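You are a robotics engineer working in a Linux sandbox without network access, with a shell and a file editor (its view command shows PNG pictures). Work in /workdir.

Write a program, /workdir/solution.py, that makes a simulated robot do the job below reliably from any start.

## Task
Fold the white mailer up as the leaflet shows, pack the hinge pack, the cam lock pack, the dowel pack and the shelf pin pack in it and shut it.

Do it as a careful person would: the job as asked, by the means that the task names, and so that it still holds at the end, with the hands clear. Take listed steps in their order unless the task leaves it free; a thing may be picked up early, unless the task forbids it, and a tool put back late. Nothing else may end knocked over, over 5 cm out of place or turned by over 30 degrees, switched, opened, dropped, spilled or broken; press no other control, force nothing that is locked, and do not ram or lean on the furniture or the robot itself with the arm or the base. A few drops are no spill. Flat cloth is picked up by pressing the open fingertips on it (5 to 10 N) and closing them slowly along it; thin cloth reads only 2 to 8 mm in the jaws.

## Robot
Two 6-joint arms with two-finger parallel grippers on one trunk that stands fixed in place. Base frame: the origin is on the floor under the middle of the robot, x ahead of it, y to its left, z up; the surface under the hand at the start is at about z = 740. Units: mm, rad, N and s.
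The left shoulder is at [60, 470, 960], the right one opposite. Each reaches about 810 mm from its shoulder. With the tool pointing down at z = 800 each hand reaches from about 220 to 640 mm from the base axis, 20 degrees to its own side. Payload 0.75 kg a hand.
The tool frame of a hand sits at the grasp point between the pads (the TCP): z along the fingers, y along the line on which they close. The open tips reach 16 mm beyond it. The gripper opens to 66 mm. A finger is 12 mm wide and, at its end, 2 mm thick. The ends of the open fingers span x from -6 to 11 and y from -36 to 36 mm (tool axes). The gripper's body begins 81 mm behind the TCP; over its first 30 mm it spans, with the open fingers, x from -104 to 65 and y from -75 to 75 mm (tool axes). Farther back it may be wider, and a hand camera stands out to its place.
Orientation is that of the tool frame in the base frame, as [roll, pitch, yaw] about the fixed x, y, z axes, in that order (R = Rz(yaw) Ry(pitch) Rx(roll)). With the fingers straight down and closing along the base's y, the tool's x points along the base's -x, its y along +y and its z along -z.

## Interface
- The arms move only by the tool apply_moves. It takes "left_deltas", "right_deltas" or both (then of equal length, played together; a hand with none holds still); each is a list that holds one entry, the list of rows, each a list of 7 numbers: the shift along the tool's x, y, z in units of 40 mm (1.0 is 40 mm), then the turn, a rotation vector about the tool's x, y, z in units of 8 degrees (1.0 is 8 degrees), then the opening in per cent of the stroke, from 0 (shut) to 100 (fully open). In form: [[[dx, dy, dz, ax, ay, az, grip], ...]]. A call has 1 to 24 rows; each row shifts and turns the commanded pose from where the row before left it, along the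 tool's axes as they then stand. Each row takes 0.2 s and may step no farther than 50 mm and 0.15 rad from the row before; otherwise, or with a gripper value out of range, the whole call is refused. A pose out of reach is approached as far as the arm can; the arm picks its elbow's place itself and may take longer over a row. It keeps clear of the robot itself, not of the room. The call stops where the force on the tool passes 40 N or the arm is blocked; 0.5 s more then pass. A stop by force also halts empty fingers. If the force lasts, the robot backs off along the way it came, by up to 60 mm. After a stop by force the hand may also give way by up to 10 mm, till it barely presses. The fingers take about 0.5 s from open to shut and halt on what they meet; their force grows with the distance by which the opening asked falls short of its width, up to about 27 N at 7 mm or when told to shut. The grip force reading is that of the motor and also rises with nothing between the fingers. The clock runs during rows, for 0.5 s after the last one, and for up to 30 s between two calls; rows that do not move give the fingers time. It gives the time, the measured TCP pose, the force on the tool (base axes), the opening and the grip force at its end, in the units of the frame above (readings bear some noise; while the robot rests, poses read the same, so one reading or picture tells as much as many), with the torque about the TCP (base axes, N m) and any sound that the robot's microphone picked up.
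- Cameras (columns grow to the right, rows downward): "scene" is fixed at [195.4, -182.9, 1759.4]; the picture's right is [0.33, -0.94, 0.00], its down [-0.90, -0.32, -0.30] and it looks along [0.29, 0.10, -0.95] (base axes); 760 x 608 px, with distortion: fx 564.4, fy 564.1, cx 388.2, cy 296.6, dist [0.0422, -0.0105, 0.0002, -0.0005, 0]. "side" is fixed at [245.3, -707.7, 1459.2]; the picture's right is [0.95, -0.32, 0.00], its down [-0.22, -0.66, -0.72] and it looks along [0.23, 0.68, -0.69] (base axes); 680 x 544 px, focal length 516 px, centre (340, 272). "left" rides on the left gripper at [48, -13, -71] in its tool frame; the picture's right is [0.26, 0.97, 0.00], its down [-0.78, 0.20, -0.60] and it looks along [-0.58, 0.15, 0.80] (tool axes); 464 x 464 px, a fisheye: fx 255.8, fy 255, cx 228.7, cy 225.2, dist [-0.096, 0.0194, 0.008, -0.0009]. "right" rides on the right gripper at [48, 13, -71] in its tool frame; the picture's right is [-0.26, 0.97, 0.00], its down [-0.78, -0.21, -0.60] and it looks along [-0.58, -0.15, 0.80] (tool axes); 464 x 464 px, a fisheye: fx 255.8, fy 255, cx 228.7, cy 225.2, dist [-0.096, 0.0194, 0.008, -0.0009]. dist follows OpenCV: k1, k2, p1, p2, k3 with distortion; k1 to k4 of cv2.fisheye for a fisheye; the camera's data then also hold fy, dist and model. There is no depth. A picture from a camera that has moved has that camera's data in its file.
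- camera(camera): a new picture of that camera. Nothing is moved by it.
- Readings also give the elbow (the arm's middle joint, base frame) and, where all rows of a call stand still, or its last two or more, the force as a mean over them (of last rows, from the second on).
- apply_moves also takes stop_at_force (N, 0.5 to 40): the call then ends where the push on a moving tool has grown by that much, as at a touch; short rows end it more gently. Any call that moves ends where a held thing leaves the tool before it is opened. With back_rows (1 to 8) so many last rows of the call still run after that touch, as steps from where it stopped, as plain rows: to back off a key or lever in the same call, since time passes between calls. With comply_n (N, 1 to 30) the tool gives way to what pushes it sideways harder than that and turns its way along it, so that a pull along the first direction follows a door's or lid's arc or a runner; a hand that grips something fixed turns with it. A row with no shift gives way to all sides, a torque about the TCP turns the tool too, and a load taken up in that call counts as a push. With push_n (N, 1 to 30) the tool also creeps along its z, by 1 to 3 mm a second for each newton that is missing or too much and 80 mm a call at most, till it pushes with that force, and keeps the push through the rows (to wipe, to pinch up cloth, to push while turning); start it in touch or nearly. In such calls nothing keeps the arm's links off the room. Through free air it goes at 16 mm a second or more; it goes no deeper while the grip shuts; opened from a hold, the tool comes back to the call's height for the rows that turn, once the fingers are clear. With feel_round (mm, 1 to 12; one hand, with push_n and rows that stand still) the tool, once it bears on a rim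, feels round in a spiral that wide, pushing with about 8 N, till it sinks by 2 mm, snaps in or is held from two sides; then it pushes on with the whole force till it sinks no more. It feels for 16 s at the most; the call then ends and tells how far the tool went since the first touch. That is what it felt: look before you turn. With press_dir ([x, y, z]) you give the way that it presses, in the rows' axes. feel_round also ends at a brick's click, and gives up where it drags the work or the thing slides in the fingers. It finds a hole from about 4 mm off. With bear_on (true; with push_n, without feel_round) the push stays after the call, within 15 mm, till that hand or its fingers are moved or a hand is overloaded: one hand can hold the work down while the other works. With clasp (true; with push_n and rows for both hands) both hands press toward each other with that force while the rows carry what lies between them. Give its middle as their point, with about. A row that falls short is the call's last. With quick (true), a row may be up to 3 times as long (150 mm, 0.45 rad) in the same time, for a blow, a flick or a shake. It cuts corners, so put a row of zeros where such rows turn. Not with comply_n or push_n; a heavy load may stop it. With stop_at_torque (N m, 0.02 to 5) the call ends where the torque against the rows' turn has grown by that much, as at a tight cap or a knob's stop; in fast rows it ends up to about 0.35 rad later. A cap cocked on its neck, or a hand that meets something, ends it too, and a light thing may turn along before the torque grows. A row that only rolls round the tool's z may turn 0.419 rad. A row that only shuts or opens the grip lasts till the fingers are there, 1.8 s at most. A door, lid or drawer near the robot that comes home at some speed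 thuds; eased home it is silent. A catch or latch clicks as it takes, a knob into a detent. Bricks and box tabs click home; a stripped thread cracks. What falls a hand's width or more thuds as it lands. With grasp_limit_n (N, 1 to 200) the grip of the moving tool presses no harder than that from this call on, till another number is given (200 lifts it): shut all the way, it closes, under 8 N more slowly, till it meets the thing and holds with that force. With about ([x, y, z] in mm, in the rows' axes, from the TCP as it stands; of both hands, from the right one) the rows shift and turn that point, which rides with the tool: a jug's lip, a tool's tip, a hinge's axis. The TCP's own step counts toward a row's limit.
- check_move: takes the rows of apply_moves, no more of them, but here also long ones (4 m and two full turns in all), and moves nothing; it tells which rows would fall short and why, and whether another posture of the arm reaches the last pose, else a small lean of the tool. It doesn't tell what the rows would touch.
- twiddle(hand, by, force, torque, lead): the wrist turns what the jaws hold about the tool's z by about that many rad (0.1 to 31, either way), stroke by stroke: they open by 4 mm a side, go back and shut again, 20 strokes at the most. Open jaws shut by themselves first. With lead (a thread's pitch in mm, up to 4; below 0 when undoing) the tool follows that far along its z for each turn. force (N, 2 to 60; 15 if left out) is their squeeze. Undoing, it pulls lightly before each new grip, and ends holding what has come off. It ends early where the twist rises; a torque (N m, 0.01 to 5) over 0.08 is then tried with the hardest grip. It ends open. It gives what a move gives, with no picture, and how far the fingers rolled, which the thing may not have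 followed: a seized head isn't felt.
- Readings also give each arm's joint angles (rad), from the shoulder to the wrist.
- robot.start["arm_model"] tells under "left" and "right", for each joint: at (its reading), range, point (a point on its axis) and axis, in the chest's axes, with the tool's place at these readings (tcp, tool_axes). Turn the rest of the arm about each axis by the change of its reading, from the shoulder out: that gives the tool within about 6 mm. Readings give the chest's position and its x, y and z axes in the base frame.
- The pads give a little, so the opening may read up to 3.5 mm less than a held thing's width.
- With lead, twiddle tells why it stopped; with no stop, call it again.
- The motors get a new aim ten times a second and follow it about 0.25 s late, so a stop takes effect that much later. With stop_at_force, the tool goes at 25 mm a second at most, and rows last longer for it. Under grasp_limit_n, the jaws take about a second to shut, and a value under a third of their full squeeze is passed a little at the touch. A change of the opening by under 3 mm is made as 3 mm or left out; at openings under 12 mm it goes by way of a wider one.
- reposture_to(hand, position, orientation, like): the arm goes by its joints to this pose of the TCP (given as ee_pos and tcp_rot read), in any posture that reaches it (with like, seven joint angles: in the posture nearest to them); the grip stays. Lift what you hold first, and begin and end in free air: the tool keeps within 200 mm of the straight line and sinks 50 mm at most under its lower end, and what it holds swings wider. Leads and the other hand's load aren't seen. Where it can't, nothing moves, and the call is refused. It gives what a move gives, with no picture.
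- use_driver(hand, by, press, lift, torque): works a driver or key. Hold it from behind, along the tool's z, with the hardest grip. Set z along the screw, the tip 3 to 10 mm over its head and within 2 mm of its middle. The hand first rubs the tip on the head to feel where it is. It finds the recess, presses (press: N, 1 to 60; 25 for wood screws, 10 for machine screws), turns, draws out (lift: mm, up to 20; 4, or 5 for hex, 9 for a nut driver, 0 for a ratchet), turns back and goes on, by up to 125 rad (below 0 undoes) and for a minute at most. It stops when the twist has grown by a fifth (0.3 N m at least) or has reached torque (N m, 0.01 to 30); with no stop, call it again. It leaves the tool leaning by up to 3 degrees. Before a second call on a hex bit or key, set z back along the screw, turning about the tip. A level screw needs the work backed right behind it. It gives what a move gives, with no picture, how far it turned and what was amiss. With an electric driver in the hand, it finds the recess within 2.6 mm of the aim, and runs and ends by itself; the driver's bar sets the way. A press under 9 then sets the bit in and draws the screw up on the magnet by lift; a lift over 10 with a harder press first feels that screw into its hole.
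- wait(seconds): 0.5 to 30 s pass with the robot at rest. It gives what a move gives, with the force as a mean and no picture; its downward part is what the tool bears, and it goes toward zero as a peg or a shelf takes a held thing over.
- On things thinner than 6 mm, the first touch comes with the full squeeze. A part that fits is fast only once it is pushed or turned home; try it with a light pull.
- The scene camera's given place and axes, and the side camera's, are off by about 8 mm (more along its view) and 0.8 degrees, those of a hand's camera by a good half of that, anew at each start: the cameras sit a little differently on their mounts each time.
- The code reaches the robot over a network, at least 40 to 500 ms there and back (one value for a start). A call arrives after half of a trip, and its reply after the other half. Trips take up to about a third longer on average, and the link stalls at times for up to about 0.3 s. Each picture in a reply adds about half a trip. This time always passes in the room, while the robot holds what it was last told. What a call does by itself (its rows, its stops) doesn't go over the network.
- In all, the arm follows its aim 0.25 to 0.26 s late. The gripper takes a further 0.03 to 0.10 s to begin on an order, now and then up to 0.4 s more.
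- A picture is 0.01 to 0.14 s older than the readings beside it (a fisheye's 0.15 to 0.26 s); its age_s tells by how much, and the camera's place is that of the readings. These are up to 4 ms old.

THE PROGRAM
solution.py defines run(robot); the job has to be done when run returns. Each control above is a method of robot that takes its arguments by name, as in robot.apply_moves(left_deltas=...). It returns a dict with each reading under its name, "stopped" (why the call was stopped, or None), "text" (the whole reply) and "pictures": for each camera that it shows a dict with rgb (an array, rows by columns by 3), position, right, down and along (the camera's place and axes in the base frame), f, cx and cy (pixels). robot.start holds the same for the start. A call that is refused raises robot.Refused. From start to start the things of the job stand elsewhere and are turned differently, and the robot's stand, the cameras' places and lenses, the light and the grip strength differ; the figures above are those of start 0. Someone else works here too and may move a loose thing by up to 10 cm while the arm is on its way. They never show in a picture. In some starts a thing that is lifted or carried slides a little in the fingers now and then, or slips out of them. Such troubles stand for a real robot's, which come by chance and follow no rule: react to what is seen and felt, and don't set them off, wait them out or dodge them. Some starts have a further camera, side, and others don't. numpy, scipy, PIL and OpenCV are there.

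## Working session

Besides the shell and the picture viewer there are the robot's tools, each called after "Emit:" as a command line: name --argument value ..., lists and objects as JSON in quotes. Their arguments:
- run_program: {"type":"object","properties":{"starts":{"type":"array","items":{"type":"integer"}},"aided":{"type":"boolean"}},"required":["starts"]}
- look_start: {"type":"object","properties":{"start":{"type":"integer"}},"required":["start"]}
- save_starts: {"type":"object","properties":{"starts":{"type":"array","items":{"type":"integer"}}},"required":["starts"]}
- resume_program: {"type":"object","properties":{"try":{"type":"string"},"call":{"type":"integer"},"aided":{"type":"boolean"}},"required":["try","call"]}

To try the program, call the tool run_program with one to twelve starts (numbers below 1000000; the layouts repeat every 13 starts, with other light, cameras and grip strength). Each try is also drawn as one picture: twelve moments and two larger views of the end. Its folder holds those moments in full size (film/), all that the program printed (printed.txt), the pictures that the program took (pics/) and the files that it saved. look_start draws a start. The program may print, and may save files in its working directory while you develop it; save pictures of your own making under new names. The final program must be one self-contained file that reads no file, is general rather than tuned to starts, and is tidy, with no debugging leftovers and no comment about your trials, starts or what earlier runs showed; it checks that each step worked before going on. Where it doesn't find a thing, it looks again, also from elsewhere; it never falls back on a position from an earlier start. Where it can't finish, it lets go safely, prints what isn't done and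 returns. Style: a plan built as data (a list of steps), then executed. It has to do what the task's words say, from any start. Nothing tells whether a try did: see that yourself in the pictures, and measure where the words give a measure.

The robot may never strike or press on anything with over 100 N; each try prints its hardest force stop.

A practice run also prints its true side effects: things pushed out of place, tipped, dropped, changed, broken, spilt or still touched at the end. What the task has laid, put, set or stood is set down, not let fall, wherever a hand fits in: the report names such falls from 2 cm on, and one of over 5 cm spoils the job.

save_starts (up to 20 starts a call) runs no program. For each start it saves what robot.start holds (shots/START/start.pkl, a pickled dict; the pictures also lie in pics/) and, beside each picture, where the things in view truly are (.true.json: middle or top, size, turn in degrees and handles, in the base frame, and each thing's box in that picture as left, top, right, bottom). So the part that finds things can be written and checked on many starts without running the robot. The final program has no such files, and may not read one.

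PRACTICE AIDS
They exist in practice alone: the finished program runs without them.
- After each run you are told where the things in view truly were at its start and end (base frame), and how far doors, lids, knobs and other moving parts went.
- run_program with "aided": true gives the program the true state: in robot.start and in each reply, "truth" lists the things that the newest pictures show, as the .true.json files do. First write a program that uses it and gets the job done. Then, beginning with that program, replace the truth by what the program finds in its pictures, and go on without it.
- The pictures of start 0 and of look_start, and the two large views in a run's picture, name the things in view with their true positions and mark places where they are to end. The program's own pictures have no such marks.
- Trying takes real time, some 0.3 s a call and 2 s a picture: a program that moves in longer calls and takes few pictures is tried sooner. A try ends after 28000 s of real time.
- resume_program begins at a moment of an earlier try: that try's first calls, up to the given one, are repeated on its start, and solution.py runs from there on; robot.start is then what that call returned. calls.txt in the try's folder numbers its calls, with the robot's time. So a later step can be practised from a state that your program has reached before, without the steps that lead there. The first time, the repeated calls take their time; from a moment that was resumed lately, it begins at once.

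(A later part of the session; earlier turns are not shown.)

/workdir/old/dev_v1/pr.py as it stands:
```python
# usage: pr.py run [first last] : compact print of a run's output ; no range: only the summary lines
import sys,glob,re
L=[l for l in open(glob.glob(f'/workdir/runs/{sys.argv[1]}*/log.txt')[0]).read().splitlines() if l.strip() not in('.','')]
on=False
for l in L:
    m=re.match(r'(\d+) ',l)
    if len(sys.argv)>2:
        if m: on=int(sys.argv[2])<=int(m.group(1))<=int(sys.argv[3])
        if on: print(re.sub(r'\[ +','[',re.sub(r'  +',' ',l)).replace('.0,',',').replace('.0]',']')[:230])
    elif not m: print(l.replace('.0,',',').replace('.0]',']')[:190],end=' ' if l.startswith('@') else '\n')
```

```bash
cd /workdir/dev; cat devrt.py dry.py base.py pr.py show.py; cat ../tmp/d1.py; cat ../tmp/f1.py
```

```text
# development runtime (not part of the final program)
import pickle, base64, time, zlib, traceback
np.set_printoptions(suppress=True,precision=1,linewidth=200)
say=print; LOGF=[None]; SPY=[None]; FINE=[0]; LAST=['']
def print(*a):
    if LOGF[0] is None: LOGF[0]=open('log.txt','w')
    LAST[0]=' '.join(map(str,a)); LOGF[0].write(LAST[0]+'\n'); LOGF[0].flush()
NAMES={'front wall':'front','back wall':'back','lid':'lid','tuck flap':'flap',**{h+a:h+b for h in HANDS for a,b in ((' front ear',' front ear'),(' back ear',' back ear'),(' outer wall',' outer'),(' wall top',' top'),(' inner wall',' inner'),(' lid wing',' wing'))}}
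def short(k): return k if k in('lid','flap','front','back') else ''.join(w[0] for w in k.split())
class Spy:
    def __init__(s,robot,n=0): s.r=robot; s.n=n; s.start=robot.start; s.Refused=robot.Refused; s.truth={}; s.all={}; s.job=None; s.tag=''; s.time=0
    def __getattr__(s,k):
        f=getattr(s.r,k)
        def g(**a):
            r=f(**a); s.n+=1; s.time=r.get('time',s.time)
            if r.get('truth') is not None: s.truth={t['name'].replace('white mailer ',''):t for t in r['truth']}; s.all.update(s.truth)
            if k=='camera' and s.job is not None:
                c=a['camera']; b=s.job.body; pic=dict(r['pictures'][c]); pic['rgb']=cv2.imencode('.png',pic['rgb'])[1]
                pickle.dump(dict(n=s.n,tag=s.tag,cam=c,pic=pic,truth=s.truth,pose=b.arms[c].camera(b.arms[c].reading) if c in HANDS else b.fixed[c],mailer=flat(s.job.mailer),
                    tips={h:tuple(b.arms[h].tip()) for h in HANDS},open={h:b.reply[h+'_opening'] for h in HANDS}),open('pics.pkl','ab'))
            elif k!='camera' and k!='check_move':
                extra=[l for l in r['text'].splitlines() if not re.match(r"^(time|(left|right)_(ee_pos|tcp_rot|ft_force|mean force|torque|opening|grip_force|joint angles|elbow)|(left|right) joints allow a turn about the tool's z of|chest position|chest axes|stops so far): [-0-9.,\[\] e]*$",l)]
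                extra=[l for l in extra if not l.startswith('stops so far')]
                if extra: print('   [%d]'%s.n,extra)
            return r
        return g
def flat(o):
    if isinstance(o,Way): return ('@Way',[flat(v) for v in o])
    if isinstance(o,Pack): return ('@Pack',list(o))
    if isinstance(o,dict): return {k:flat(v) for k,v in o.items()}
    if isinstance(o,list): return [flat(v) for v in o]
    if type(o).__name__ in('Body','Arm','Mailer','Job'): return ('@'+type(o).__name__,flat(o.__dict__))
    return o
def unflat(o):
    if isinstance(o,tuple) and len(o)==2 and isinstance(o[0],str) and o[0][0]=='@':
        C=globals()[o[0][1:]]
        if C in (Way,Pack): return C(*[unflat(v) for v in o[1]])
        x=C.__new__(C); x.__dict__.update(unflat(o[1])); return x
    if isinstance(o,dict): return {k:unflat(v) for k,v in o.items()}
    if isinstance(o,list): return [unflat(v) for v in o]
    return o
def ckpt(job,number):
    b=job.body; r,rep=b.robot,b.reply; b.robot=None; b.reply={k:v for k,v in rep.items() if k not in('pictures','truth')}
    open('ck_%s.pkl'%number,'wb').write(zlib.compress(pickle.dumps(dict(n=SPY[0].n,job=flat(job),done=number)))); b.robot,b.reply=r,rep
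def tr(T=None):
    T=SPY[0].truth if T is None else T; m=T.get('white mailer')
    return (('M[%d %d %d] %d t%s '%(*m['centre'],m['yaw'],m['tilt'])) if m else '')+' '.join(('%s=%.1f' if FINE[0] else '%s=%.0f')%(short(NAMES[k]),t['now']) for k,t in sorted(T.items()) if k in NAMES and (abs(t['now'])>1.6))
def rep(job,tag,hands):
    b=job.body; p,R=job.mailer.frame(); s=''
    for h in hands:
        a=b.arms[h]; t=a.tip().p
        s+=' | %s %s e%s F%s o%.0f'%(h[0],(R.T@(t-p)+[0,0,CARD/2]).round(),(R.T@(t-a.tip(a.aim).p)).round(),(R.T@np.array(b.reply[h+'_ft_force'])).round(),b.reply[h+'_opening'])
    print('%d %s%s  %s'%(SPY[0].n,tag,re.sub(r'\.(?=[\] ])','',s),tr()))
def look(job,*cams): return [job.body.look(c) for c in cams if c in HANDS or c in job.body.fixed]
PEEK={}
_go=Job.go
def go(job,doing,**moves):
    try: _go(job,doing,**moves)
    finally:
        if doing!='look': rep(job,doing,[h for h in HANDS if h in moves])
    if doing in PEEK: SPY[0].tag=doing; look(job,*PEEK[doing])
Job.go=go
_follow=follow_mailer
def follow_mailer(views,before,hopes,*a):
    t=time.process_time(); M,c=_follow(views,before,hopes,*a); T=SPY[0].all; m=T.get('white mailer'); s=''
    if m: s='off(%.0f %.0f %.1f)'%(M.x-m['centre'][0],M.y-m['centre'][1],np.degrees(M.yaw)-m['yaw'])+(' TILT%d'%m['tilt'] if m['tilt'] else '')
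    tf={NAMES[k]:t['now'] for k,t in T.items() if k in NAMES}
    s+=' '+' '.join('%s=%.0f%s'%(short(k),f,'' if k not in tf else '/%.0f%s'%(tf[k],'!' if abs(f-tf[k])>7 else '')) for k,f in M.folds.items() if k in hopes or abs(f-tf.get(k,f))>7)
    print('  see %d c%.2f M(%.0f %.0f %.0f) %s'%(SPY[0].n,c,M.x,M.y,np.degrees(M.yaw),s)); return M,c
_observe=Job.observe
def observe(job,hopes=None):
    SPY[0].all={}; SPY[0].tag='see'; r=_observe(job,hopes); SPY[0].tag=''; return r
Job.observe=observe
def begin(robot):
    if RESUME:
        c=pickle.loads(zlib.decompress(base64.b64decode(RESUME))); spy=Spy(robot,c['n']); job=unflat(c['job']); job.body.robot=spy; first=c['done']+1
    else:
        spy=Spy(robot); job=Job(spy); first=0
    spy.job=job; SPY[0]=spy; return job,first
def packs_text(job):
    T=SPY[0].all; s=''
    for n,p in job.packs.items():
        if n in job.stowed: p=job.stowed[n]; s+=' %s:IN(%.0f %.0f %.0f l%.0f s%.2f)'%(n[0],p.x,p.y,np.degrees(p.yaw),p.level,p.score)
        elif p: s+=' %s:(%.0f %.0f %.0f s%.2f)'%(n[0],p.x,p.y,np.degrees(p.yaw),p.score)
        if n in T: s+='T%s%s'%(np.array(T[n]['centre'],int),' TILT' if T[n].get('tilt') else '')
    return s
def run(robot):
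    job,first=begin(robot)
    try:
        for number,step in list(enumerate(PLAN))[first:LAST_STEP+1]:
            carry_out(job,step); ckpt(job,number)
            print('@%d %s: call %d, %d s, attempts %d%s'%(number,step.what,SPY[0].n,SPY[0].time,job.attempt+1,packs_text(job) if 'pack' in step.what or 'room' in step.what else ''))
        after(job)
    except (Mishap,Unfinished) as e:
        print('UNFINISHED at',number,step.what,e)
    except Exception: print(" | ".join(l.strip() for l in traceback.format_exc().splitlines() if not set(l)<=set(" ~^"))[-420:])
    say(LAST[0][:200])
def after(job): pass
LAST_STEP=99
exec(open('/workdir/dev/base.py').read())
def _box(x,y,z,n=4): return np.stack(np.meshgrid(np.linspace(*x,n),np.linspace(*y,n+1),np.linspace(*z,3)),-1).reshape(-1,3)
BODY=np.vstack([_box((-30,30),(-77,77),(-105,-81),5),_box((-104,-55),(-23,23),(-130,-82)),_box((30,65),(-28,28),(-100,-60)),_box((-30,30),(-30,30),(-200,-105))])
def fingers(g):
    out=[]
    for z in np.linspace(16,-81,14):
        x0=np.interp(-z,(-16,53,81),(-2.3,-26,-28)); x1=np.interp(-z,(-16,39,52,81),(8,20,27,28)); y0=np.interp(-z,(-16,0,55),(0,0,7)); y1=np.interp(-z,(-16,39,81),(2,25,35))
        out+=[(x,s*(g/2+y),z) for x in (x0,(x0+x1)/2,x1) for y in (y0,y1) for s in (1,-1)]
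    return np.array(out)
def hand_points(arm,q,g):
    p,R=arm.tool(q); P,_,_,_=chain(arm.hand,q)
    return p+fingers(g)@R.T,p+BODY@R.T,np.linspace(P[3],P[2],8)
_FR={}
def panel_gap(M,pts):
    if _FR.get('M') is not M: _FR['M']=M; _FR['F']=M.frames()
    best=(1e9,"")
    for n,(p,R) in _FR['F'].items():
        if R[2,2]>0.999 and abs(p[2]-741.4)<0.5: continue
        l=(pts-p)@R; l=l[np.abs(l[:,2])<30]
        if not len(l): continue
        a=np.array(PANELS[n][3],float); e=np.roll(a,-1,0)-a
        u=l[:,None,:2]-a; t=np.clip((u*e).sum(2)/(e*e).sum(1),0,1); d=np.linalg.norm(u-t[...,None]*e,axis=2).min(1)
        d=np.hypot(np.where(panel_at(l)==PANEL_NAMES.index(n),0,d),l[:,2]).min()
        if d<best[0]: best=(d,n)
    return best
class DryBody(Body):
    def __init__(s,robot=None):
        S=pickle.load(open('/workdir/shots/4/start.pkl','rb')); s.arms={h:Arm(h,S) for h in HANDS}; s.log=[]; s.reply=S; s.fixed={}; s.clicks=0; s.width=66
        for h,a in s.arms.items(): a.aim=a.reading=a.joints(*parked(h)[:2]); a.command=fk(h,a.aim)
    def call(s,control,**k): return None
    def opening(s,hand): return s.width
    def move(s,squeeze=None,sliding=False,**ways):
        tracks={h:s.arms[h].track(p) for h,p in ways.items()}; n=max(map(len,tracks.values())); s.clicks+=1
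        for i in range(n):
            step=0
            for h,t in tracks.items():
                a=s.arms[h]; q,g,pu=t[min(i,len(t)-1)]; step=max(step,np.abs(q-a.aim).max()); a.row(q,g,pu); a.reading=q
            s.log.append(({h:(a.aim,a.grip) for h,a in s.arms.items()},step))
Body=DryBody
def _go(job,doing,**moves):
    job.body.move(**moves); trace(job,doing,[h for h in HANDS if h in moves])
Job.go=_go
ROWS=[0]; VERBOSE=[0]
_track=Arm.track
def track(self,ways):
    for w in ways:
        if self.room(w.p,w.R)<0: print('   UNREACHABLE',self.hand,w.p.round(),self.joints(w.p,w.R))
    return _track(self,ways)
Arm.track=track
def trace(job,tag,hands):
    b=job.body; room=tab=plat=hh=1e9; mg=(1e9,''); fg=(1e9,''); st=0; jr=0
    for state,step in b.log:
        pts={h:hand_points(b.arms[h],*state[h]) for h in HANDS}; st=max(st,step)
        for h in hands:
            q=state[h][0]; m=np.minimum(q-Q_LOW,Q_HIGH-q); m[4]=min(m[4],q[4])
            if m.min()<room: room,jr=m.min(),m.argmin()
            F,B,A=pts[h]; tab=min(tab,B[:,2].min()-740,A[:,2].min()-785); al=np.vstack([F,B])
            plat=min(plat,np.max([al[:,0]-180,al[:,2]-840],0).min(),np.max([A[:,0]-180,A[:,2]-840],0).min()-45)
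            mg=min(mg,panel_gap(job.mailer,B)); fg=min(fg,panel_gap(job.mailer,F))
        L,R=(np.vstack(pts[h][:2]) for h in HANDS); hh=min(hh,cdist(L,R).min())
    ROWS[0]+=len(b.log)
    if VERBOSE[0] or room<0.03 or tab<6 or plat<3 or hh<12 or mg[0]<4 or st>0.2: print('%-22s %s rows %3d room %.2f(j%d) step %.2f table %3.0f plat %3.0f hands %3.0f body %s fingers %s'%(tag,'+'.join(h[0] for h in hands),len(b.log),room,jr,st,tab,plat,hh,
          '%.0f %s'%mg if mg[0]<30 else '-','%.0f %s'%fg if fg[0]<12 else '-'))
    b.log=[]
def look(*a): pass
def gaps(M,pts,names):
    out={}
    for n in names:
        best=99; p,R=M.frame(n); l=(pts-p)@R; poly=np.array(PANELS[n][3],float); a=poly; e=np.roll(poly,-1,0)-poly
        u=l[:,None,:2]-a; t=np.clip((u*e).sum(2)/(e*e).sum(1),0,1); d=np.linalg.norm(u-t[...,None]*e,axis=2).min(1)
        cr=e[:,0]*u[...,1]-e[:,1]*u[...,0]
        y0=a[:,1]; y1=y0+e[:,1]; ins=(((y0>l[:,1:2])!=(y1>l[:,1:2]))&(l[:,0:1]<a[:,0]+(l[:,1:2]-y0)*e[:,0]/np.where(e[:,1]==0,1e-9,e[:,1]))).sum(1)%2==1
        out[n]=np.hypot(np.where(ins,0,d),l[:,2]).min()-1.4
    return out
def judge(arm,way,M,names,skip=12):
    q=arm.joints(way.p,way.R); F,B,A=hand_points(arm,q,way.grip); F=F[(F-way.p)@way.R[:,2]<-skip]
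    f,b=gaps(M,F,names),gaps(M,B,names); kf,kb=min(f,key=f.get),min(b,key=b.get)
    return dict(room=arm.room(way.p,way.R),q=q,tab=min(B[:,2].min(),F[:,2].min()+8)-740,f=f[kf],kf=kf,b=b[kb],kb=kb)
def js(j): return 'room %.2f q%s tab %.0f fing %.0f %s body %.0f %s'%(j['room'],j['q'][3:].round(1),j['tab'],j['f'],j['kf'],j['b'],j['kb'])
from scipy.optimize import minimize
def dense(g,s,skip):
    out=[]
    for z in np.arange(16-skip,-81,-3.):
        x0=np.interp(-z,(-16,53,81),(-2.3,-26,-28)); x1=np.interp(-z,(-16,39,52,81),(8,20,27,28)); y0=np.interp(-z,(-16,0,55),(0,0,7)); y1=np.interp(-z,(-16,39,81),(2,25,35))
        out+=[(x,s*(g/2+y),z) for x in np.linspace(x0,x1,5) for y in (y0,y1)]
    return np.array(out)
B2=np.vstack([_box((-30,30),(-77,77),(-105,-81),14),_box((-104,-55),(-23,23),(-130,-82),6),_box((30,65),(-28,28),(-100,-60),6),_box((-30,30),(-30,30),(-200,-105))])
def clear(arm,w,M,names=None,skip=12):
    names=names or [n for n in PANELS if M.frame(n)[1][2,2]<0.999 or abs(M.frame(n)[0][2]-741.4)>0.5]
    p=w.p-w.R@TIP; F=p+np.vstack([dense(w.grip,1,skip),dense(w.grip,-1,skip)])@w.R.T; B=p+B2@w.R.T; q=arm.joints(w.p,w.R); A=hand_points(arm,q,0)[2]
    f,b=gaps(M,F,names),gaps(M,B,names); kf,kb=min(f,key=f.get),min(b,key=b.get); al=np.vstack([F,B])
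    return dict(fing=f[kf],body=b[kb],tab=min(B[:,2].min()-743,A[:,2].min()-785),room=40*arm.room(w.p,w.R),
                plat=min(np.max([al[:,0]-180,al[:,2]-840],0).min(),np.max([A[:,0]-180,A[:,2]-840],0).min()-45)),kf+'/'+kb+' q%s'%q.round(1)
def tune(arm,cases,x,steps,want=None,keep=0.005,extra=None,skip=12):
    """cases: list of (label, mailer, x -> way)"""
    want={**dict(fing=8,body=18,tab=16,room=14,plat=18),**(want or {})}; x=np.array(x,float)
    for label,M,fn in cases:
        x0=x.copy()
        def cost(x):
            d=clear(arm,fn(x),M,skip=skip)[0]; return sum(max(0,want[k]-v)**2 for k,v in d.items())+keep*np.sum(((x-x0)*6/np.array(steps))**2)+(extra(x) if extra else 0)
        x=minimize(cost,x,method='Nelder-Mead',options=dict(maxfev=160,initial_simplex=np.vstack([x,x+np.diag(steps)]))).x
        d,s=clear(arm,fn(x),M,skip=skip); print(label,x.round(),{k:round(v) for k,v in d.items()},s)
import sys,pickle,glob,json,os,zlib
sys.path.insert(0,'/workdir/dev')
for f in 'head kin cam mailer vision track packs motion calib job steps carry lid plan view'.split(): exec(open(f'/workdir/dev/{f}.py').read())
np.set_printoptions(suppress=True,precision=2,linewidth=170)
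def unflat(o):
    if isinstance(o,tuple) and len(o)==2 and isinstance(o[0],str) and o[0][0]=='@':
        C=globals()[o[0][1:]]
        if C in (Way,Pack): return C(*[unflat(v) for v in o[1]])
        x=C.__new__(C); x.__dict__.update(unflat(o[1])); return x
    if isinstance(o,dict): return {k:unflat(v) for k,v in o.items()}
    if isinstance(o,list): return [unflat(v) for v in o]
    return o
def folder(run):
    f=glob.glob(f'/workdir/runs/{run}')+glob.glob(f'/workdir/runs/{run}_*'); assert len(f)==1,f; return f[0]
def load_ck(run,n): return unflat(pickle.loads(zlib.decompress(open(folder(run)+f'/ck_{n}.pkl','rb').read()))['job'])
def load_pics(run,a=0,b=10**6):
    f=open(folder(run)+'/pics.pkl','rb'); out=[]
    while True:
        try: p=pickle.load(f)
        except EOFError: return out
        if a<=p['n']<=b: p['pic']['rgb']=cv2.imdecode(p['pic']['rgb'],1); p['mailer']=unflat(p['mailer']); out.append(p)
# usage: pr.py run [first last] : compact print of a run's log ; no range: only the summary lines ; 'run' may be a glob ; -b brief
import sys,glob,re
brief='-b' in sys.argv; sys.argv=[a for a in sys.argv if a!='-b']
for f in sorted(glob.glob(f'/workdir/runs/{sys.argv[1]}/log.txt')+glob.glob(f'/workdir/runs/{sys.argv[1]}_*/log.txt')):
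    print('==',f.split('/')[-2]); on=False; L=open(f).read().splitlines()
    for i,l in enumerate(L):
        m=re.match(r'(\d+) ',l)
        if len(sys.argv)>2:
            if m: on=int(sys.argv[2])<=int(m.group(1))<=int(sys.argv[3])
            if on: print(re.sub(r'\[ +','[',re.sub(r'  +',' ',l)).replace('-0 ','0 ').replace('-0]','0]')[:230])
        elif not m:
            if brief and i<len(L)-1 and (l.startswith('@') and 'attempts 1' in l and 'TILT' not in l or 'heard: click' in l or l.startswith('  see') and '!' not in l and 'TILT' not in l and float(l.split()[2][1:])>0.42): continue
            print(re.sub(r'  +',' ',l)[:260])
# usage: show.py run [first last] [w] [cams] -> tmp/s.png ; fixed cameras are cropped round the mailer
exec(open('/workdir/dev/base.py').read())
a=int(sys.argv[2]) if len(sys.argv)>2 else 0; b=int(sys.argv[3]) if len(sys.argv)>3 else 10**6
P=load_pics(sys.argv[1],a,b); w=int(sys.argv[4]) if len(sys.argv)>4 else 400
if len(sys.argv)>5: P=[p for p in P if p['cam'] in sys.argv[5]]
def crop(p):
    im=p['pic']['rgb']
    if p['cam'] in HANDS or w>=600: return im
    u,v=View(p['pic']).project(np.array([370,0,800.])); h=int(p['pic']['f']*0.23)
    return cv2.getRectSubPix(im,(2*h,2*h),(float(u),float(v)))
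sheet([crop(p) for p in P],min(len(P),max(1,1600//w)),'/workdir/tmp/s.png',w,['%d %s %s'%(p['n'],p['tag'],p['cam']) for p in P]); print(len(P))
import faulthandler; faulthandler.dump_traceback_later(400,exit=True)
exec(open('/workdir/dev/dry.py').read())
job=Job(None); job.mailer=Mailer(311,79,np.radians(-127))
job.packs={'hinge pack':Pack(430,450,-0.94),'dowel pack':Pack(420,-240,4.57),'cam lock pack':Pack(457,339,-1.15),'shelf pin pack':Pack(540,-340,2.71)}
def observe(job,hopes=None):
    job.go('look',**{h:[job.ready(h)._replace(grip=66.)] for h in HANDS}); job.mailer=job.mailer.folded(hopes or {}); return [None]
Job.observe=observe
DryBody.look=lambda s,c:None
CUR=[None]
def find_pack(view,name,levels=None):
    job.body.width=PACKS[name][0][1]
    if levels: 
        x={'h':-28,'d':-28,'c':30,'s':30}[name[0]]; return Pack(*job.mailer.at((x,3,0))[:2],job.mailer.yaw+np.pi/2,levels[{'h':0,'c':0,'d':1,'s':2}[name[0]]])
    return job.packs[name]
def search_packs(*a): pass
for step in PLAN[2:]:
    print('--',step.what); carry_out(job,step)
    if job.attempt: print('attempts',job.attempt)
job.retreat()
print(ROWS)
exec(open('/workdir/dev/dry.py').read())
job=Job(None); F={'front':90,'back':90,'lid':3,'flap':52,**{h+k:v for h in HANDS for k,v in ((' outer',90),(' top',90),(' inner',90),(' wing',95),(' front ear',90),(' back ear',90))}}
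res=[]
for lean in (35,45,55,65):
  for hd in (30,40,50,60):
    for roll in range(0,360,30):
        worst=99; txt=''
        for pose in ((370,0,-90),(385,-12,-96),(385,-12,-84)):
            M=Mailer(pose[0],pose[1],np.radians(pose[2]),F); side=Side(M,'left'); w=leaning(lean,heading(hd))
            cam=rexp(w*np.radians(roll))@unit(np.cross(w,UP))
            way=side.way((28,58,42),w,cam,press=-BACK); arm=job.body.arms['left']
            if arm.room(way.p,way.R)<0.1: worst=-1; break
            d,s=clear(arm,way,M,['back','lid','left outer','left top','left wing'],skip=12)
            sc=min(d['body']-8,d['tab']-8,d['room'],d['fing']*5)
            if sc<worst: worst=sc; txt=str({k:round(v) for k,v in d.items()})+s
        res.append((worst,lean,hd,roll,cam.round(2),txt))
for r in sorted(res,key=lambda r:-r[0])[:10]: print(r)
```

```bash
cd /workdir; ls runs | tail -12; python3 dev/pr.py 066_start9 330 420 | cut -c1-220 | head -90
```

```text
064_start1
064_start4
064_start8
065_start2
066_start0
066_start1
066_start10
066_start3
066_start5
066_start6
066_start7
066_start9
== 066_start9
330 bear down | l [-32 -55 39] e[3 0 2] F[-4 -3 17] o2 M[371 -4 741] -89 t0 back=90 front=91 lbe=90 lfe=90 li=91 lw=95 lo=90 lt=88 lid=8 rfe=90
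331 behind the wing | r [125 68 127] e[2 -4 -2] F[0 1 1] o0 M[371 -4 741] -89 t0 back=90 front=91 lbe=90 lfe=90 li=91 lw=95 lo=90 lt=88 rt=90
334 bend the wing | r [55 40 129] e[4 5 3] F[2 -2 2] o0 M[371 -4 741] -89 t0 front=91 lfe=90 li=91 lo=90 lt=88 lid=8 rbe=90 rt=90 flap=50
337 ease off | r [252 -33 152] e[2 -3 2] F[0 4 0] o0 M[371 -5 741] -89 t0 back=90 front=91 lbe=90 lfe=90 li=91 lw=95 lo=90 lt=88 lid=8 rfe=90
339 off the front wall | l [-249 -29 152] e[1 1 2] F[2 4 0] o32 M[371 -5 741] -89 t0 lbe=90 lfe=90 li=91 lw=95 lo=90 lt=88 rfe=90 ro=90 rt=90
 see 343 c0.55 M(377 -6 -89) off(6 -1 0.4) lid=9 rw=-2/-1
345 pinch the front wall | l [-30 -55 40] e[5 0 3] F[-1 -1 2] o2 M[372 -5 741] -89 t0 back=90 front=91 lbe=90 lfe=90 li=91 lw=95 lo=90 lt=88 lid=8 rfe=90
346 bear down | l [-31 -54 40] e[4 1 3] F[-1 -1 16] o2 M[372 -5 741] -89 t0 back=90 front=91 lbe=90 lfe=90 li=91 lw=95 lo=90 lt=88 lid=8 rfe=90
347 behind the wing | r [122 67 129] e[0 -5 -1] F[0 0 1] o0 M[372 -5 741] -89 t0 back=90 front=91 lbe=90 lfe=90 li=91 lw=95 lo=90 lt=88 rt=90
350 bend the wing | r [54 41 128] e[5 5 2] F[4 -3 2] o0 M[372 -5 741] -89 t0 front=91 lfe=90 li=91 lo=90 lt=88 lid=7 rbe=90 rt=90 flap=50
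353 ease off | r [251 -32 152] e[1 -2 2] F[0 4 -2] o0 M[372 -5 741] -89 t0 back=90 front=91 lbe=90 lfe=90 li=91 lw=95 lo=90 lt=88 lid=7 rfe=90
355 off the front wall | l [-248 -30 153] e[2 0 3] F[2 4 -1] o32 M[372 -5 741] -89 t0 lfe=90 li=91 lw=95 lo=90 lt=88 rfe=90 ri=89 ro=90 rt=90
 see 359 c0.56 M(378 -6 -89) off(6 -1 0.3) lid=8 rw=0/2
361 pinch the front wall | l [-32 -55 41] e[3 0 3] F[0 0 5] o2 M[373 -5 741] -89 t0 back=90 front=91 lbe=90 lfe=90 li=91 lw=95 lo=90 lt=88 lid=7 rfe=90
362 bear down | l [-32 -55 40] e[3 0 3] F[-1 -1 17] o2 M[373 -5 741] -89 t0 back=90 front=91 lbe=90 lfe=90 li=91 lw=95 lo=90 lt=88 lid=7 rfe=90
363 behind the wing | r [125 66 128] e[2 -5 -1] F[0 1 2] o0 M[373 -5 741] -89 t0 back=90 front=91 lbe=90 lfe=90 li=91 lw=95 lo=90 lt=88 rt=90
366 bend the wing | r [52 47 128] e[5 5 2] F[3 -3 2] o0 M[373 -5 741] -89 t0 front=91 lfe=90 li=91 lo=90 lt=88 lid=5 rbe=90 rw=2 rt=90 flap=50
369 ease off | r [250 -31 151] e[0 -1 1] F[-1 4 -1] o0 M[373 -5 741] -89 t0 back=89 front=91 lbe=90 lfe=90 li=91 lw=95 lo=90 lt=88 lid=6 rfe=90
371 off the front wall | l [-247 -30 153] e[3 0 3] F[3 3 -1] o32 M[373 -5 741] -89 t0 lfe=90 li=91 lw=95 lo=90 lt=88 rfe=90 ri=89 rw=2 ro=90 rt=90
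 see 375 c0.55 M(379 -7 -89) off(6 -2 0.4) lid=7 rw=2/2
377 pinch the front wall | l [-31 -55 40] e[4 1 2] F[1 1 1] o2 M[375 -6 742] -88 t0 back=90 front=91 lbe=90 lfe=90 li=91 lw=95 lo=90 lt=88 lid=6 rfe=90
378 bear down | l [-31 -55 39] e[4 1 2] F[2 1 16] o2 M[375 -6 741] -89 t0 back=90 front=91 lbe=90 lfe=90 li=91 lw=95 lo=90 lt=88 lid=6 rfe=90
379 behind the wing | r [125 68 127] e[1 -5 -1] F[-1 1 2] o0 M[375 -6 741] -89 t0 back=90 front=91 lbe=90 lfe=90 li=91 lw=95 lo=90 lt=88 rw=2 rt=90
382 bend the wing | r [50 52 127] e[4 3 0] F[3 -4 3] o0 M[375 -5 741] -89 t0 front=91 lfe=90 li=91 lo=90 lt=88 lid=2 rbe=90 rw=3 rt=90 flap=50
385 ease off | r [251 -33 152] e[1 -3 2] F[-1 4 -1] o0 M[375 -5 741] -89 t0 back=89 front=91 lbe=90 lfe=90 li=91 lw=95 lo=90 lt=88 lid=6 rfe=90
387 off the front wall | l [-248 -31 153] e[2 -1 3] F[3 4 -1] o32 M[375 -5 741] -88 t0 lfe=90 li=91 lw=95 lo=90 lt=88 rfe=90 ri=89 rw=3 ro=90 rt=90
 see 391 c0.54 M(381 -7 -89) off(6 -2 -0.5) lid=8 rw=2/3
UNFINISHED at 16 fold the right wing it did not work in 4 attempts
```

```bash
cd /workdir; python3 dev/pr.py 066_start6 345 440 | cut -c1-220 | head -90
```

```text
== 066_start6
345 pinch the front wall | r [34 -55 40] e[-1 1 2] F[2 -2 2] o2 M[364 6 742] -89 t0 back=89 front=91 lfe=90 lid=7 rbe=90 rfe=90 ri=89 ro=90 rt=90
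346 bear down | r [33 -55 40] e[-2 0 2] F[-4 1 16] o2 M[364 6 741] -89 t0 back=89 front=91 lfe=90 lid=7 rbe=90 rfe=90 ri=89 ro=90 rt=90
347 behind the wing | l [-123 74 127] e[0 -1 -2] F[0 2 1] o0 M[364 6 741] -89 t0 back=89 front=91 lbe=90 lt=89 rbe=90 rfe=90 ri=89 ro=90 rt=90
350 bend the wing | l [-52 44 129] e[-2 6 2] F[-4 -4 3] o0 M[364 6 741] -89 t0 front=91 lw=160 lt=89 rbe=90 rfe=90 ri=89 ro=90 rt=90
353 ease off | l [-251 -28 151] e[-1 2 1] F[0 4 -1] o0 M[364 6 741] -89 t0 back=89 front=91 lfe=90 li=90 lid=5 rbe=90 rfe=90 ri=89 ro=90 rt=90
355 off the front wall | r [250 -28 153] e[0 2 3] F[-3 4 0] o32 M[364 6 741] -89 t0 lfe=90 li=90 lw=96 lo=90 lt=89 rfe=90 ri=89 ro=90 rt=90
 see 359 c0.60 M(365 4 -89) off(1 -2 0.3) lid=4 lw=96/96
@14 fold the left wing: call 359, 1078 s, attempts 1
361 pinch the front wall | l [-35 -55 37] e[0 1 0] F[-6 -3 1] o2 M[364 6 742] -89 t0 back=89 front=91 lbe=90 lfe=90 li=90 lw=96 lo=90 lt=89 lid=5 rfe=90
362 bear down | l [-35 -54 37] e[0 1 -1] F[3 0 17] o2 M[364 6 741] -89 t0 back=89 front=91 lbe=90 lfe=90 li=90 lw=96 lo=90 lt=89 lid=5 rfe=90
364 pinch the flap | r [53 51 189] e[-1 3 2] F[4 -2 2] o2 M[364 6 741] -89 t0 front=91 lbe=90 lfe=90 li=90 lw=96 lo=90 lt=89 lid=4
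366 bend the flap | r [53 30 167] e[-1 -3 -1] F[3 -4 2] o2 M[365 6 741] -89 t0 front=91 lbe=90 lfe=90 li=90 lo=90 lt=89 lid=7 rt=90 flap=91
368 ease off | r [52 36 182] e[-2 1 2] F[0 -1 -4] o24 M[365 6 741] -89 t0 front=91 lbe=90 lfe=90 li=90 lw=96 lo=90 lt=89 lid=5 flap=52
369 off the flap | r [249 -28 153] e[-1 2 3] F[-1 4 0] o24 M[365 6 741] -89 t0 back=89 front=91 lbe=90 lfe=90 li=90 lw=96 lo=90 lt=89 lid=5 rfe=90
371 off the front wall | l [-249 -28 152] e[1 2 2] F[2 4 -1] o32 M[365 6 741] -89 t0 lfe=90 li=90 lw=96 lo=90 lt=89 rfe=90 ri=89 ro=90 rt=90
 see 375 c0.56 M(366 4 -88) off(1 -2 0.6) lid=5 flap=52
@15 fold the tuck flap: call 375, 1138 s, attempts 1
377 pinch the front wall | l [-35 -55 37] e[0 1 0] F[-6 -5 1] o2 M[366 6 742] -89 t0 back=89 front=91 lbe=90 lfe=90 li=90 lw=96 lo=90 lt=89 lid=5 rfe=90
378 bear down | l [-35 -55 36] e[0 1 -1] F[2 0 18] o2 M[366 6 741] -89 t0 back=89 front=91 lbe=90 lfe=90 li=90 lw=96 lo=90 lt=89 lid=5 rfe=90
379 behind the wing | r [122 76 131] e[-1 1 3] F[0 0 1] o0 M[366 6 741] -89 t0 back=89 front=91 lbe=90 lfe=90 li=90 lw=96 lo=90 lt=89 rt=90
382 bend the wing | r [52 45 131] e[2 6 4] F[4 -5 1] o0 M[366 6 741] -89 t0 front=91 lbe=90 lfe=90 li=90 lo=90 lt=89 rw=160 rt=90 flap=52
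385 ease off | r [248 -28 153] e[-2 2 3] F[-1 5 0] o0 M[366 7 741] -89 t0 back=89 front=91 lbe=90 lfe=90 li=90 lw=96 lo=90 lt=89 lid=4 rfe=90
387 off the front wall | l [-250 -28 151] e[0 2 1] F[3 4 -1] o32 M[366 7 741] -89 t0 lfe=90 li=90 lw=96 lo=90 lt=89 rfe=90 ri=89 rw=95 ro=90 rt=90
 see 391 c0.58 M(367 4 -89) off(1 -3 0.4) lid=4 rw=97/95
@16 fold the right wing: call 391, 1198 s, attempts 1
392 over the flap | r [-30 49 195] e[-2 2 1] F[-10 8 1] o42 M[366 7 741] -89 t0 back=89 lbe=90 li=90 lw=96 lo=90 lt=89 lid=4 rw=95 rt=90 flap=52
393 steer the flap in | r [-29 34 179] e[-1 4 3] F[-10 8 2] o42 M[366 7 741] -89 t0 back=90 lbe=90 li=90 lw=96 lo=90 lt=89 lid=10 rw=95 rt=90 flap=62
394 steer the flap in | r [-29 15 164] e[-1 1 0] F[-7 6 4] o42 M[366 7 741] -89 t0 back=91 front=91 lbe=90 li=90 lw=96 lo=90 lt=89 lid=17 rw=95 flap=76
395 steer the flap in | r [-29 -4 145] e[-1 -4 -3] F[-6 4 4] o42 M[366 7 741] -89 t0 back=91 front=91 lfe=90 li=90 lw=96 lo=90 lt=89 lid=30 rw=95 flap=84
396 steer the flap in | r [-29 -14 131] e[-1 -4 -1] F[-5 3 4] o42 M[366 7 741] -89 t0 back=91 front=91 lfe=90 li=90 lw=96 lo=90 lt=89 lid=38 rw=95 flap=89
397 steer the flap in | r [-26 -12 113] e[2 3 -2] F[-3 0 4] o42 M[385 5 741] -88 t0 back=91 front=91 lfe=90 li=90 lw=96 lo=90 lt=89 lid=52 rw=95 flap=76
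398 steer the flap in | r [-21 -6 102] e[7 11 -3] F[-6 3 4] o43 M[397 2 741] -88 t0 back=91 front=91 lfe=90 li=90 lw=96 lo=90 lt=89 lid=59 rw=95 flap=70
399 steer the flap in | r [-21 -10 94] e[7 8 -3] F[-5 4 2] o43 M[397 2 741] -88 t0 back=91 front=91 lfe=90 li=90 lw=96 lo=90 lt=89 lid=64 rw=95 flap=67
400 steer the flap in | r [-24 -16 89] e[4 5 -1] F[-6 6 0] o42 M[397 3 741] -88 t0 front=91 lbe=90 lfe=90 li=90 lw=96 lo=90 lt=89 lid=68 rw=95 flap=60
401 steer the flap in | r [-27 -21 84] e[1 3 0] F[-7 5 0] o42 M[397 3 741] -88 t0 front=91 lbe=90 lfe=90 li=90 lw=95 lo=90 lt=89 lid=72 rw=95 flap=55
402 steer the flap in | r [-28 -31 77] e[0 -3 -2] F[-6 5 -2] o42 M[396 3 741] -88 t0 front=91 lbe=90 lfe=90 li=90 lw=95 lo=90 lt=89 lid=76 rw=95 flap=52
403 bring the lid down | r [-26 -38 72] e[2 -4 -4] F[6 -1 2] o55 M[396 3 741] -88 t0 front=91 lbe=90 lfe=90 li=90 lw=95 lo=90 lt=89 lid=78 rw=95 flap=51
404 bring the lid down | r [-28 -45 69] e[0 -4 -6] F[5 -2 2] o66 M[398 3 741] -88 t0 front=91 lbe=90 lfe=90 li=90 lw=95 lo=90 lt=89 lid=80 rw=95 flap=51
405 bring the lid down | r [-27 -47 69] e[1 -3 -4] F[5 -3 2] o66 M[398 3 741] -88 t0 front=91 lbe=90 lfe=90 li=90 lw=95 lo=90 lt=89 lid=82 rw=95 flap=51
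406 bring the lid down | r [-27 -47 68] e[1 -2 -2] F[5 -5 2] o66 M[398 3 741] -88 t0 front=91 lbe=90 lfe=90 li=90 lw=95 lo=90 lt=89 lid=84 rw=95 flap=51
407 off the lid | r [249 -27 151] e[-1 3 1] F[-2 4 0] o66 M[398 3 741] -88 t0 lfe=90 li=90 lw=95 lo=90 lt=89 rfe=90 ri=89 rw=95 ro=90 rt=90
 see 411 c0.53 M(399 1 -88) off(1 -2 -0.1) lid=48 flap=53
412 over the flap | r [-30 -32 140] e[-2 1 5] F[-1 0 2] o42 M[398 3 741] -88 t0 back=91 front=91 lfe=90 li=90 lw=95 lo=90 lt=89 lid=50 rw=95 flap=51
413 steer the flap in | r [-24 -7 107] e[4 10 2] F[-2 0 4] o42 M[424 -2 741] -91 t0 back=91 front=91 lfe=90 li=90 lw=95 lo=90 lt=89 lid=64 rw=95 flap=51
414 steer the flap in | r [-23 -12 87] e[5 6 -10] F[-7 6 0] o42 M[424 -2 741] -91 t0 back=91 front=91 lfe=90 li=90 lw=95 lo=90 lt=89 lid=74 rw=95 flap=51
415 steer the flap in | r [-24 -17 87] e[4 4 -3] F[-5 5 -1] o42 M[425 -2 741] -91 t0 front=91 lbe=90 lfe=90 li=90 lw=95 lo=90 lt=89 lid=73 rw=95 flap=51
416 steer the flap in | r [-27 -24 84] e[1 0 0] F[-7 5 -1] o42 M[425 -2 741] -91 t0 front=91 lbe=90 lfe=90 li=90 lw=95 lo=90 lt=89 lid=74 rw=95 flap=51
417 steer the flap in | r [-27 -29 78] e[1 -1 -1] F[-6 5 -1] o42 M[425 -2 741] -91 t0 front=91 lbe=90 lfe=90 li=90 lw=95 lo=90 lt=89 lid=75 rw=95 flap=52
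418 bring the lid down | r [-26 -38 71] e[2 -4 -5] F[6 -2 2] o54 M[425 -2 741] -91 t0 front=91 lbe=90 lfe=90 li=90 lw=95 lo=90 lt=89 lid=79 rw=95 flap=52
419 bring the lid down | r [-28 -46 70] e[0 -5 -5] F[5 -2 2] o66 M[425 -2 741] -91 t0 front=91 lbe=90 lfe=90 li=90 lw=95 lo=90 lt=89 lid=80 rw=95 flap=51
420 bring the lid down | r [-29 -47 70] e[-1 -4 -2] F[5 -4 2] o66 M[425 -2 741] -91 t0 front=91 lbe=90 lfe=90 li=90 lw=95 lo=90 lt=89 lid=82 rw=95 flap=51
421 bring the lid down | r [-27 -48 67] e[1 -3 -3] F[5 -5 3] o66 M[425 -2 741] -91 t0 front=91 lbe=90 lfe=90 li=90 lw=95 lo=90 lt=89 lid=84 rw=95 flap=51
422 off the lid | r [249 -29 153] e[-1 1 3] F[-1 4 -2] o66 M[425 -2 741] -91 t0 lfe=90 lw=95 lo=90 lt=89 rbe=90 rfe=90 ri=89 rw=95 ro=90 rt=90
 see 426 c0.52 M(426 -4 -91) off(1 -2 0.4) lid=49 flap=55
427 over the flap | r [-31 -32 137] e[-3 2 4] F[0 0 1] o42 M[425 -2 741] -91 t0 back=91 front=91 lfe=90 li=90 lw=95 lo=90 lt=89 lid=51 rw=95 flap=51
428 steer the flap in | r [-24 -6 105] e[4 11 0] F[-2 -1 3] o42 M[451 -9 741] -94 t0 back=91 front=91 lfe=90 li=90 lw=95 lo=90 lt=89 lid=64 rw=95 flap=51
429 steer the flap in | r [-23 -12 88] e[5 6 -9] F[-8 6 0] o42 M[451 -9 741] -94 t0 back=91 front=91 lbe=90 lfe=90 li=90 lw=95 lo=90 lt=89 lid=73 flap=51
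430 steer the flap in | r [-24 -16 87] e[4 4 -3] F[-7 5 -1] o42 M[451 -9 741] -94 t0 front=91 lbe=90 lfe=90 li=90 lw=95 lo=90 lt=89 lid=73 rw=95 flap=51
431 steer the flap in | r [-27 -24 83] e[1 0 0] F[-6 5 0] o42 M[452 -9 741] -94 t0 front=91 lbe=90 lfe=90 li=90 lw=95 lo=90 lt=89 lid=73 rw=95 flap=52
432 steer the flap in | r [-28 -29 79] e[0 -1 0] F[-5 4 0] o42 M[452 -9 741] -94 t0 front=91 lbe=90 lfe=90 li=90 lw=95 lo=90 lt=89 lid=74 rw=95 flap=52
433 bring the lid down | r [-25 -38 71] e[3 -4 -5] F[5 -2 2] o54 M[452 -9 741] -94 t0 front=91 lbe=90 lfe=90 li=90 lw=95 lo=90 lt=89 lid=78 rw=95 flap=52
434 bring the lid down | r [-29 -48 69] e[-1 -7 -7] F[6 -3 2] o66 M[452 -9 741] -94 t0 front=90 lbe=90 lfe=90 li=90 lw=95 lo=90 lt=89 lid=80 rw=95 flap=51
435 bring the lid down | r [-30 -48 70] e[-2 -4 -3] F[4 -3 2] o66 M[452 -9 741] -94 t0 front=90 lbe=90 lfe=90 li=90 lw=95 lo=90 lt=89 lid=82 rw=95 flap=51
436 bring the lid down | r [-28 -47 69] e[0 -2 -1] F[5 -5 3] o66 M[452 -9 741] -94 t0 front=90 lbe=90 lfe=90 li=90 lw=95 lo=90 lt=89 lid=83 rw=95 flap=51
437 off the lid | r [249 -27 153] e[-1 3 3] F[-2 5 -3] o66 M[452 -9 741] -94 t0 lfe=90 lw=95 lo=90 lt=89 rbe=90 rfe=90 ri=89 rw=95 ro=90 rt=90
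 see 441 c0.51 M(453 -11 -94) off(1 -2 0.5) lid=49 flap=56
```

```bash
cd /workdir; grep -h "^  see.* [lr]t=" runs/066_*/log.txt | cut -c1-170 | head -30; grep -h "press the wall home" runs/066_*/log.txt | cut -c1-80 | head -20
```

```text
  see 265 c0.56 M(371 -5 -90) off(-0 -1 0.4) front=88 back=88 lid=8 lfe=85/90 lbe=84 lo=89/90 lt=99/90! li=79
  see 300 c0.57 M(368 -10 -89) off(0 -1 -0.2) front=90 back=90 lid=7 lfe=90/90 lbe=92 lo=89/90 lt=98/89! li=80
  see 335 c0.59 M(365 -13 -89) off(-0 -1 0.1) front=91 back=90 lid=7 lfe=90/90 lbe=90 lo=89/90 lt=98/88! li=80
  see 370 c0.60 M(361 -15 -89) off(0 -1 0.2) front=91 back=90 lid=8 lfe=90/90 lbe=92 lo=89/90 lt=98/87! li=80
  see 208 c0.54 M(366 3 -89) off(-4 -3 -0.3) front=86 back=76 lid=8 lfe=81/80 lbe=80 lo=1/1 lt=-1/1 li=3/1
  see 228 c0.49 M(363 4 -89) off(-4 -3 -0.2) front=85 back=77 lid=8 lfe=81/80 lbe=79 lo=1/1 lt=-1/1 li=2/1
  see 248 c0.52 M(360 5 -89) off(-4 -3 -0.0) front=85 back=77 lid=9 lfe=81/80 lbe=79 lo=1/0 lt=-0/1 li=3/1
  see 279 c0.48 M(357 8 -90) off(-3 -2 -0.3) front=88 back=89 lid=6 lfe=79/90! lbe=86 lo=90/90 lt=93/90 li=84/89
  see 308 c0.50 M(358 10 -92) off(-4 -2 -0.6) front=90 back=89 lid=8 lfe=80/90! rfe=90/90 rbe=85 ro=88/90 rt=83/91! ri=91/89
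  see 322 c0.49 M(358 10 -92) off(-4 -2 -0.6) lid=8 lfe=80/90! rt=83/91!
  see 336 c0.50 M(358 10 -92) off(-4 -2 -0.6) lid=8 lfe=80/90! rt=83/91!
  see 350 c0.48 M(358 10 -92) off(-4 -2 -0.6) lid=8 lfe=81/90! rt=83/91!
  see 364 c0.43 M(359 11 -92) off(-3 -1 -0.7) lid=7 lfe=81/90! rt=83/91!
  see 380 c0.50 M(358 10 -92) off(-4 -2 -0.9) lid=8 lfe=81/90! lw=1/-1 rt=83/90!
  see 228 c0.58 M(371 -1 -88) off(0 2 0.3) front=88 back=88 lid=6 lfe=84/90 lbe=87 lo=89/90 lt=98/90! li=81/90!
  see 257 c0.55 M(373 0 -87) off(1 1 -0.3) front=91 back=89 lid=7 lt=98/89! li=81/90! rfe=88/90 rbe=90/90 ro=89/90 rt=90/90 ri=89/90
  see 271 c0.54 M(373 1 -87) off(1 2 -0.3) lid=7 lt=98/89! li=81/90!
  see 285 c0.54 M(373 0 -87) off(1 1 -0.3) lid=7 lt=98/89! li=81/90!
  see 310 c0.08 M(359 -26 -92) off(-3 229 -10.2) lid=84/6! lt=98/89!
  see 224 c0.59 M(380 -3 -85) off(1 -1 0.0) front=88 back=89 lid=7 lfe=86/90 lbe=90 lo=89/90 lt=88/83 li=89
  see 253 c0.60 M(385 0 -85) off(1 -1 -0.2) front=90 back=90 lid=7 rfe=90/90 rbe=91 ro=89/90 rt=89/90 ri=90/90
  see 223 c0.55 M(372 1 -89) off(-4 2 0.1) front=88 back=87 lid=9 lfe=86/90 lbe=83 lo=89/90 lt=96/91 li=81/89!
  see 252 c0.53 M(373 2 -88) off(-4 2 0.7) front=90 back=89 lid=8 li=81/89! rfe=90/90 rbe=75 ro=89/90 rt=92/90 ri=87
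  see 222 c0.62 M(371 3 -89) off(1 -2 -0.3) front=88 back=88 lid=7 lfe=87/90 lbe=90 lo=89/90 lt=79/90! li=89/89
  see 257 c0.63 M(365 3 -89) off(1 -2 0.2) front=91 back=89 lid=7 lfe=91/90 lbe=92 lo=90/90 lt=91/89 li=92/90
  see 286 c0.62 M(364 5 -89) off(1 -2 0.2) front=91 back=89 lid=7 rfe=90/90 rbe=91 ro=89/90 rt=88/90 ri=90/89
  see 231 c0.59 M(367 -3 -91) off(0 2 -0.2) front=88 back=87 lid=9 lfe=86/90 lbe=86 lo=90/90 lt=97/91 li=85
  see 260 c0.58 M(371 -3 -92) off(0 2 -0.2) front=90 back=89 lid=7 rfe=92/90 rbe=91 ro=89/90 rt=84/89 ri=92/90
  see 210 c0.62 M(372 -3 -89) off(5 -1 -0.5) front=88 back=89 lid=7 lfe=91/90 lbe=90 lo=89/90 lt=92/89 li=86/90
  see 239 c0.61 M(374 -4 -88) off(6 -1 -0.4) front=90 back=89 lid=8 rfe=90/90 rbe=90 ro=89/90 rt=91/90 ri=84/89
259 press the wall home | l [-92  -8  61] e[ 2  0 -1] F[ 0  1 27] o0  M[371 -5 7
273 press the wall home | l [-96  -7  61] e[-2  1 -1] F[ 1  3 28] o0  M[359 9 74
302 press the wall home | r [ 96 -10  61] e[ 3 -2 -1] F[ 1 -0 24] o0  M[363 13 7
222 press the wall home | l [-95 -10  60] e[-2 -2 -2] F[-1 -1 24] o0  M[371 -4 7
251 press the wall home | r [95 -9 61] e[ 2 -1 -1] F[ 1 -0 23] o0  M[372 0 741] 
218 press the wall home | l [-94  -9  61] e[-0 -1 -1] F[-0  2 23] o0  M[379 -2 7
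247 press the wall home | r [95 -8 61] e[ 2  0 -1] F[-0  0 25] o0  M[384 2 742] 
217 press the wall home | l [-96  -8  61] e[-3 -0 -1] F[ 2  3 25] o0  M[376 -2 7
246 press the wall home | r [96 -7 61] e[ 3  1 -1] F[ 0  2 23] o0  M[377 1 742] 
216 press the wall home | l [-98  -9  61] e[-4 -1 -1] F[ 1  1 22] o0  M[370 3 74
280 press the wall home | r [96 -8 60] e[ 2 -0 -2] F[-2  3 25] o0  M[363 7 742] 
225 press the wall home | l [-94 -11  60] e[-1 -3 -2] F[-1  1 26] o0  M[367 -6 7
254 press the wall home | r [95 -7 61] e[ 1  1 -1] F[-1  2 27] o0  M[371 -5 741]
204 press the wall home | l [-95  -7  61] e[-1  1 -1] F[-0  3 22] o0  M[367 -3 7
233 press the wall home | r [ 96 -11  61] e[ 2 -3 -1] F[-0  1 25] o0  M[368 -2 7
```

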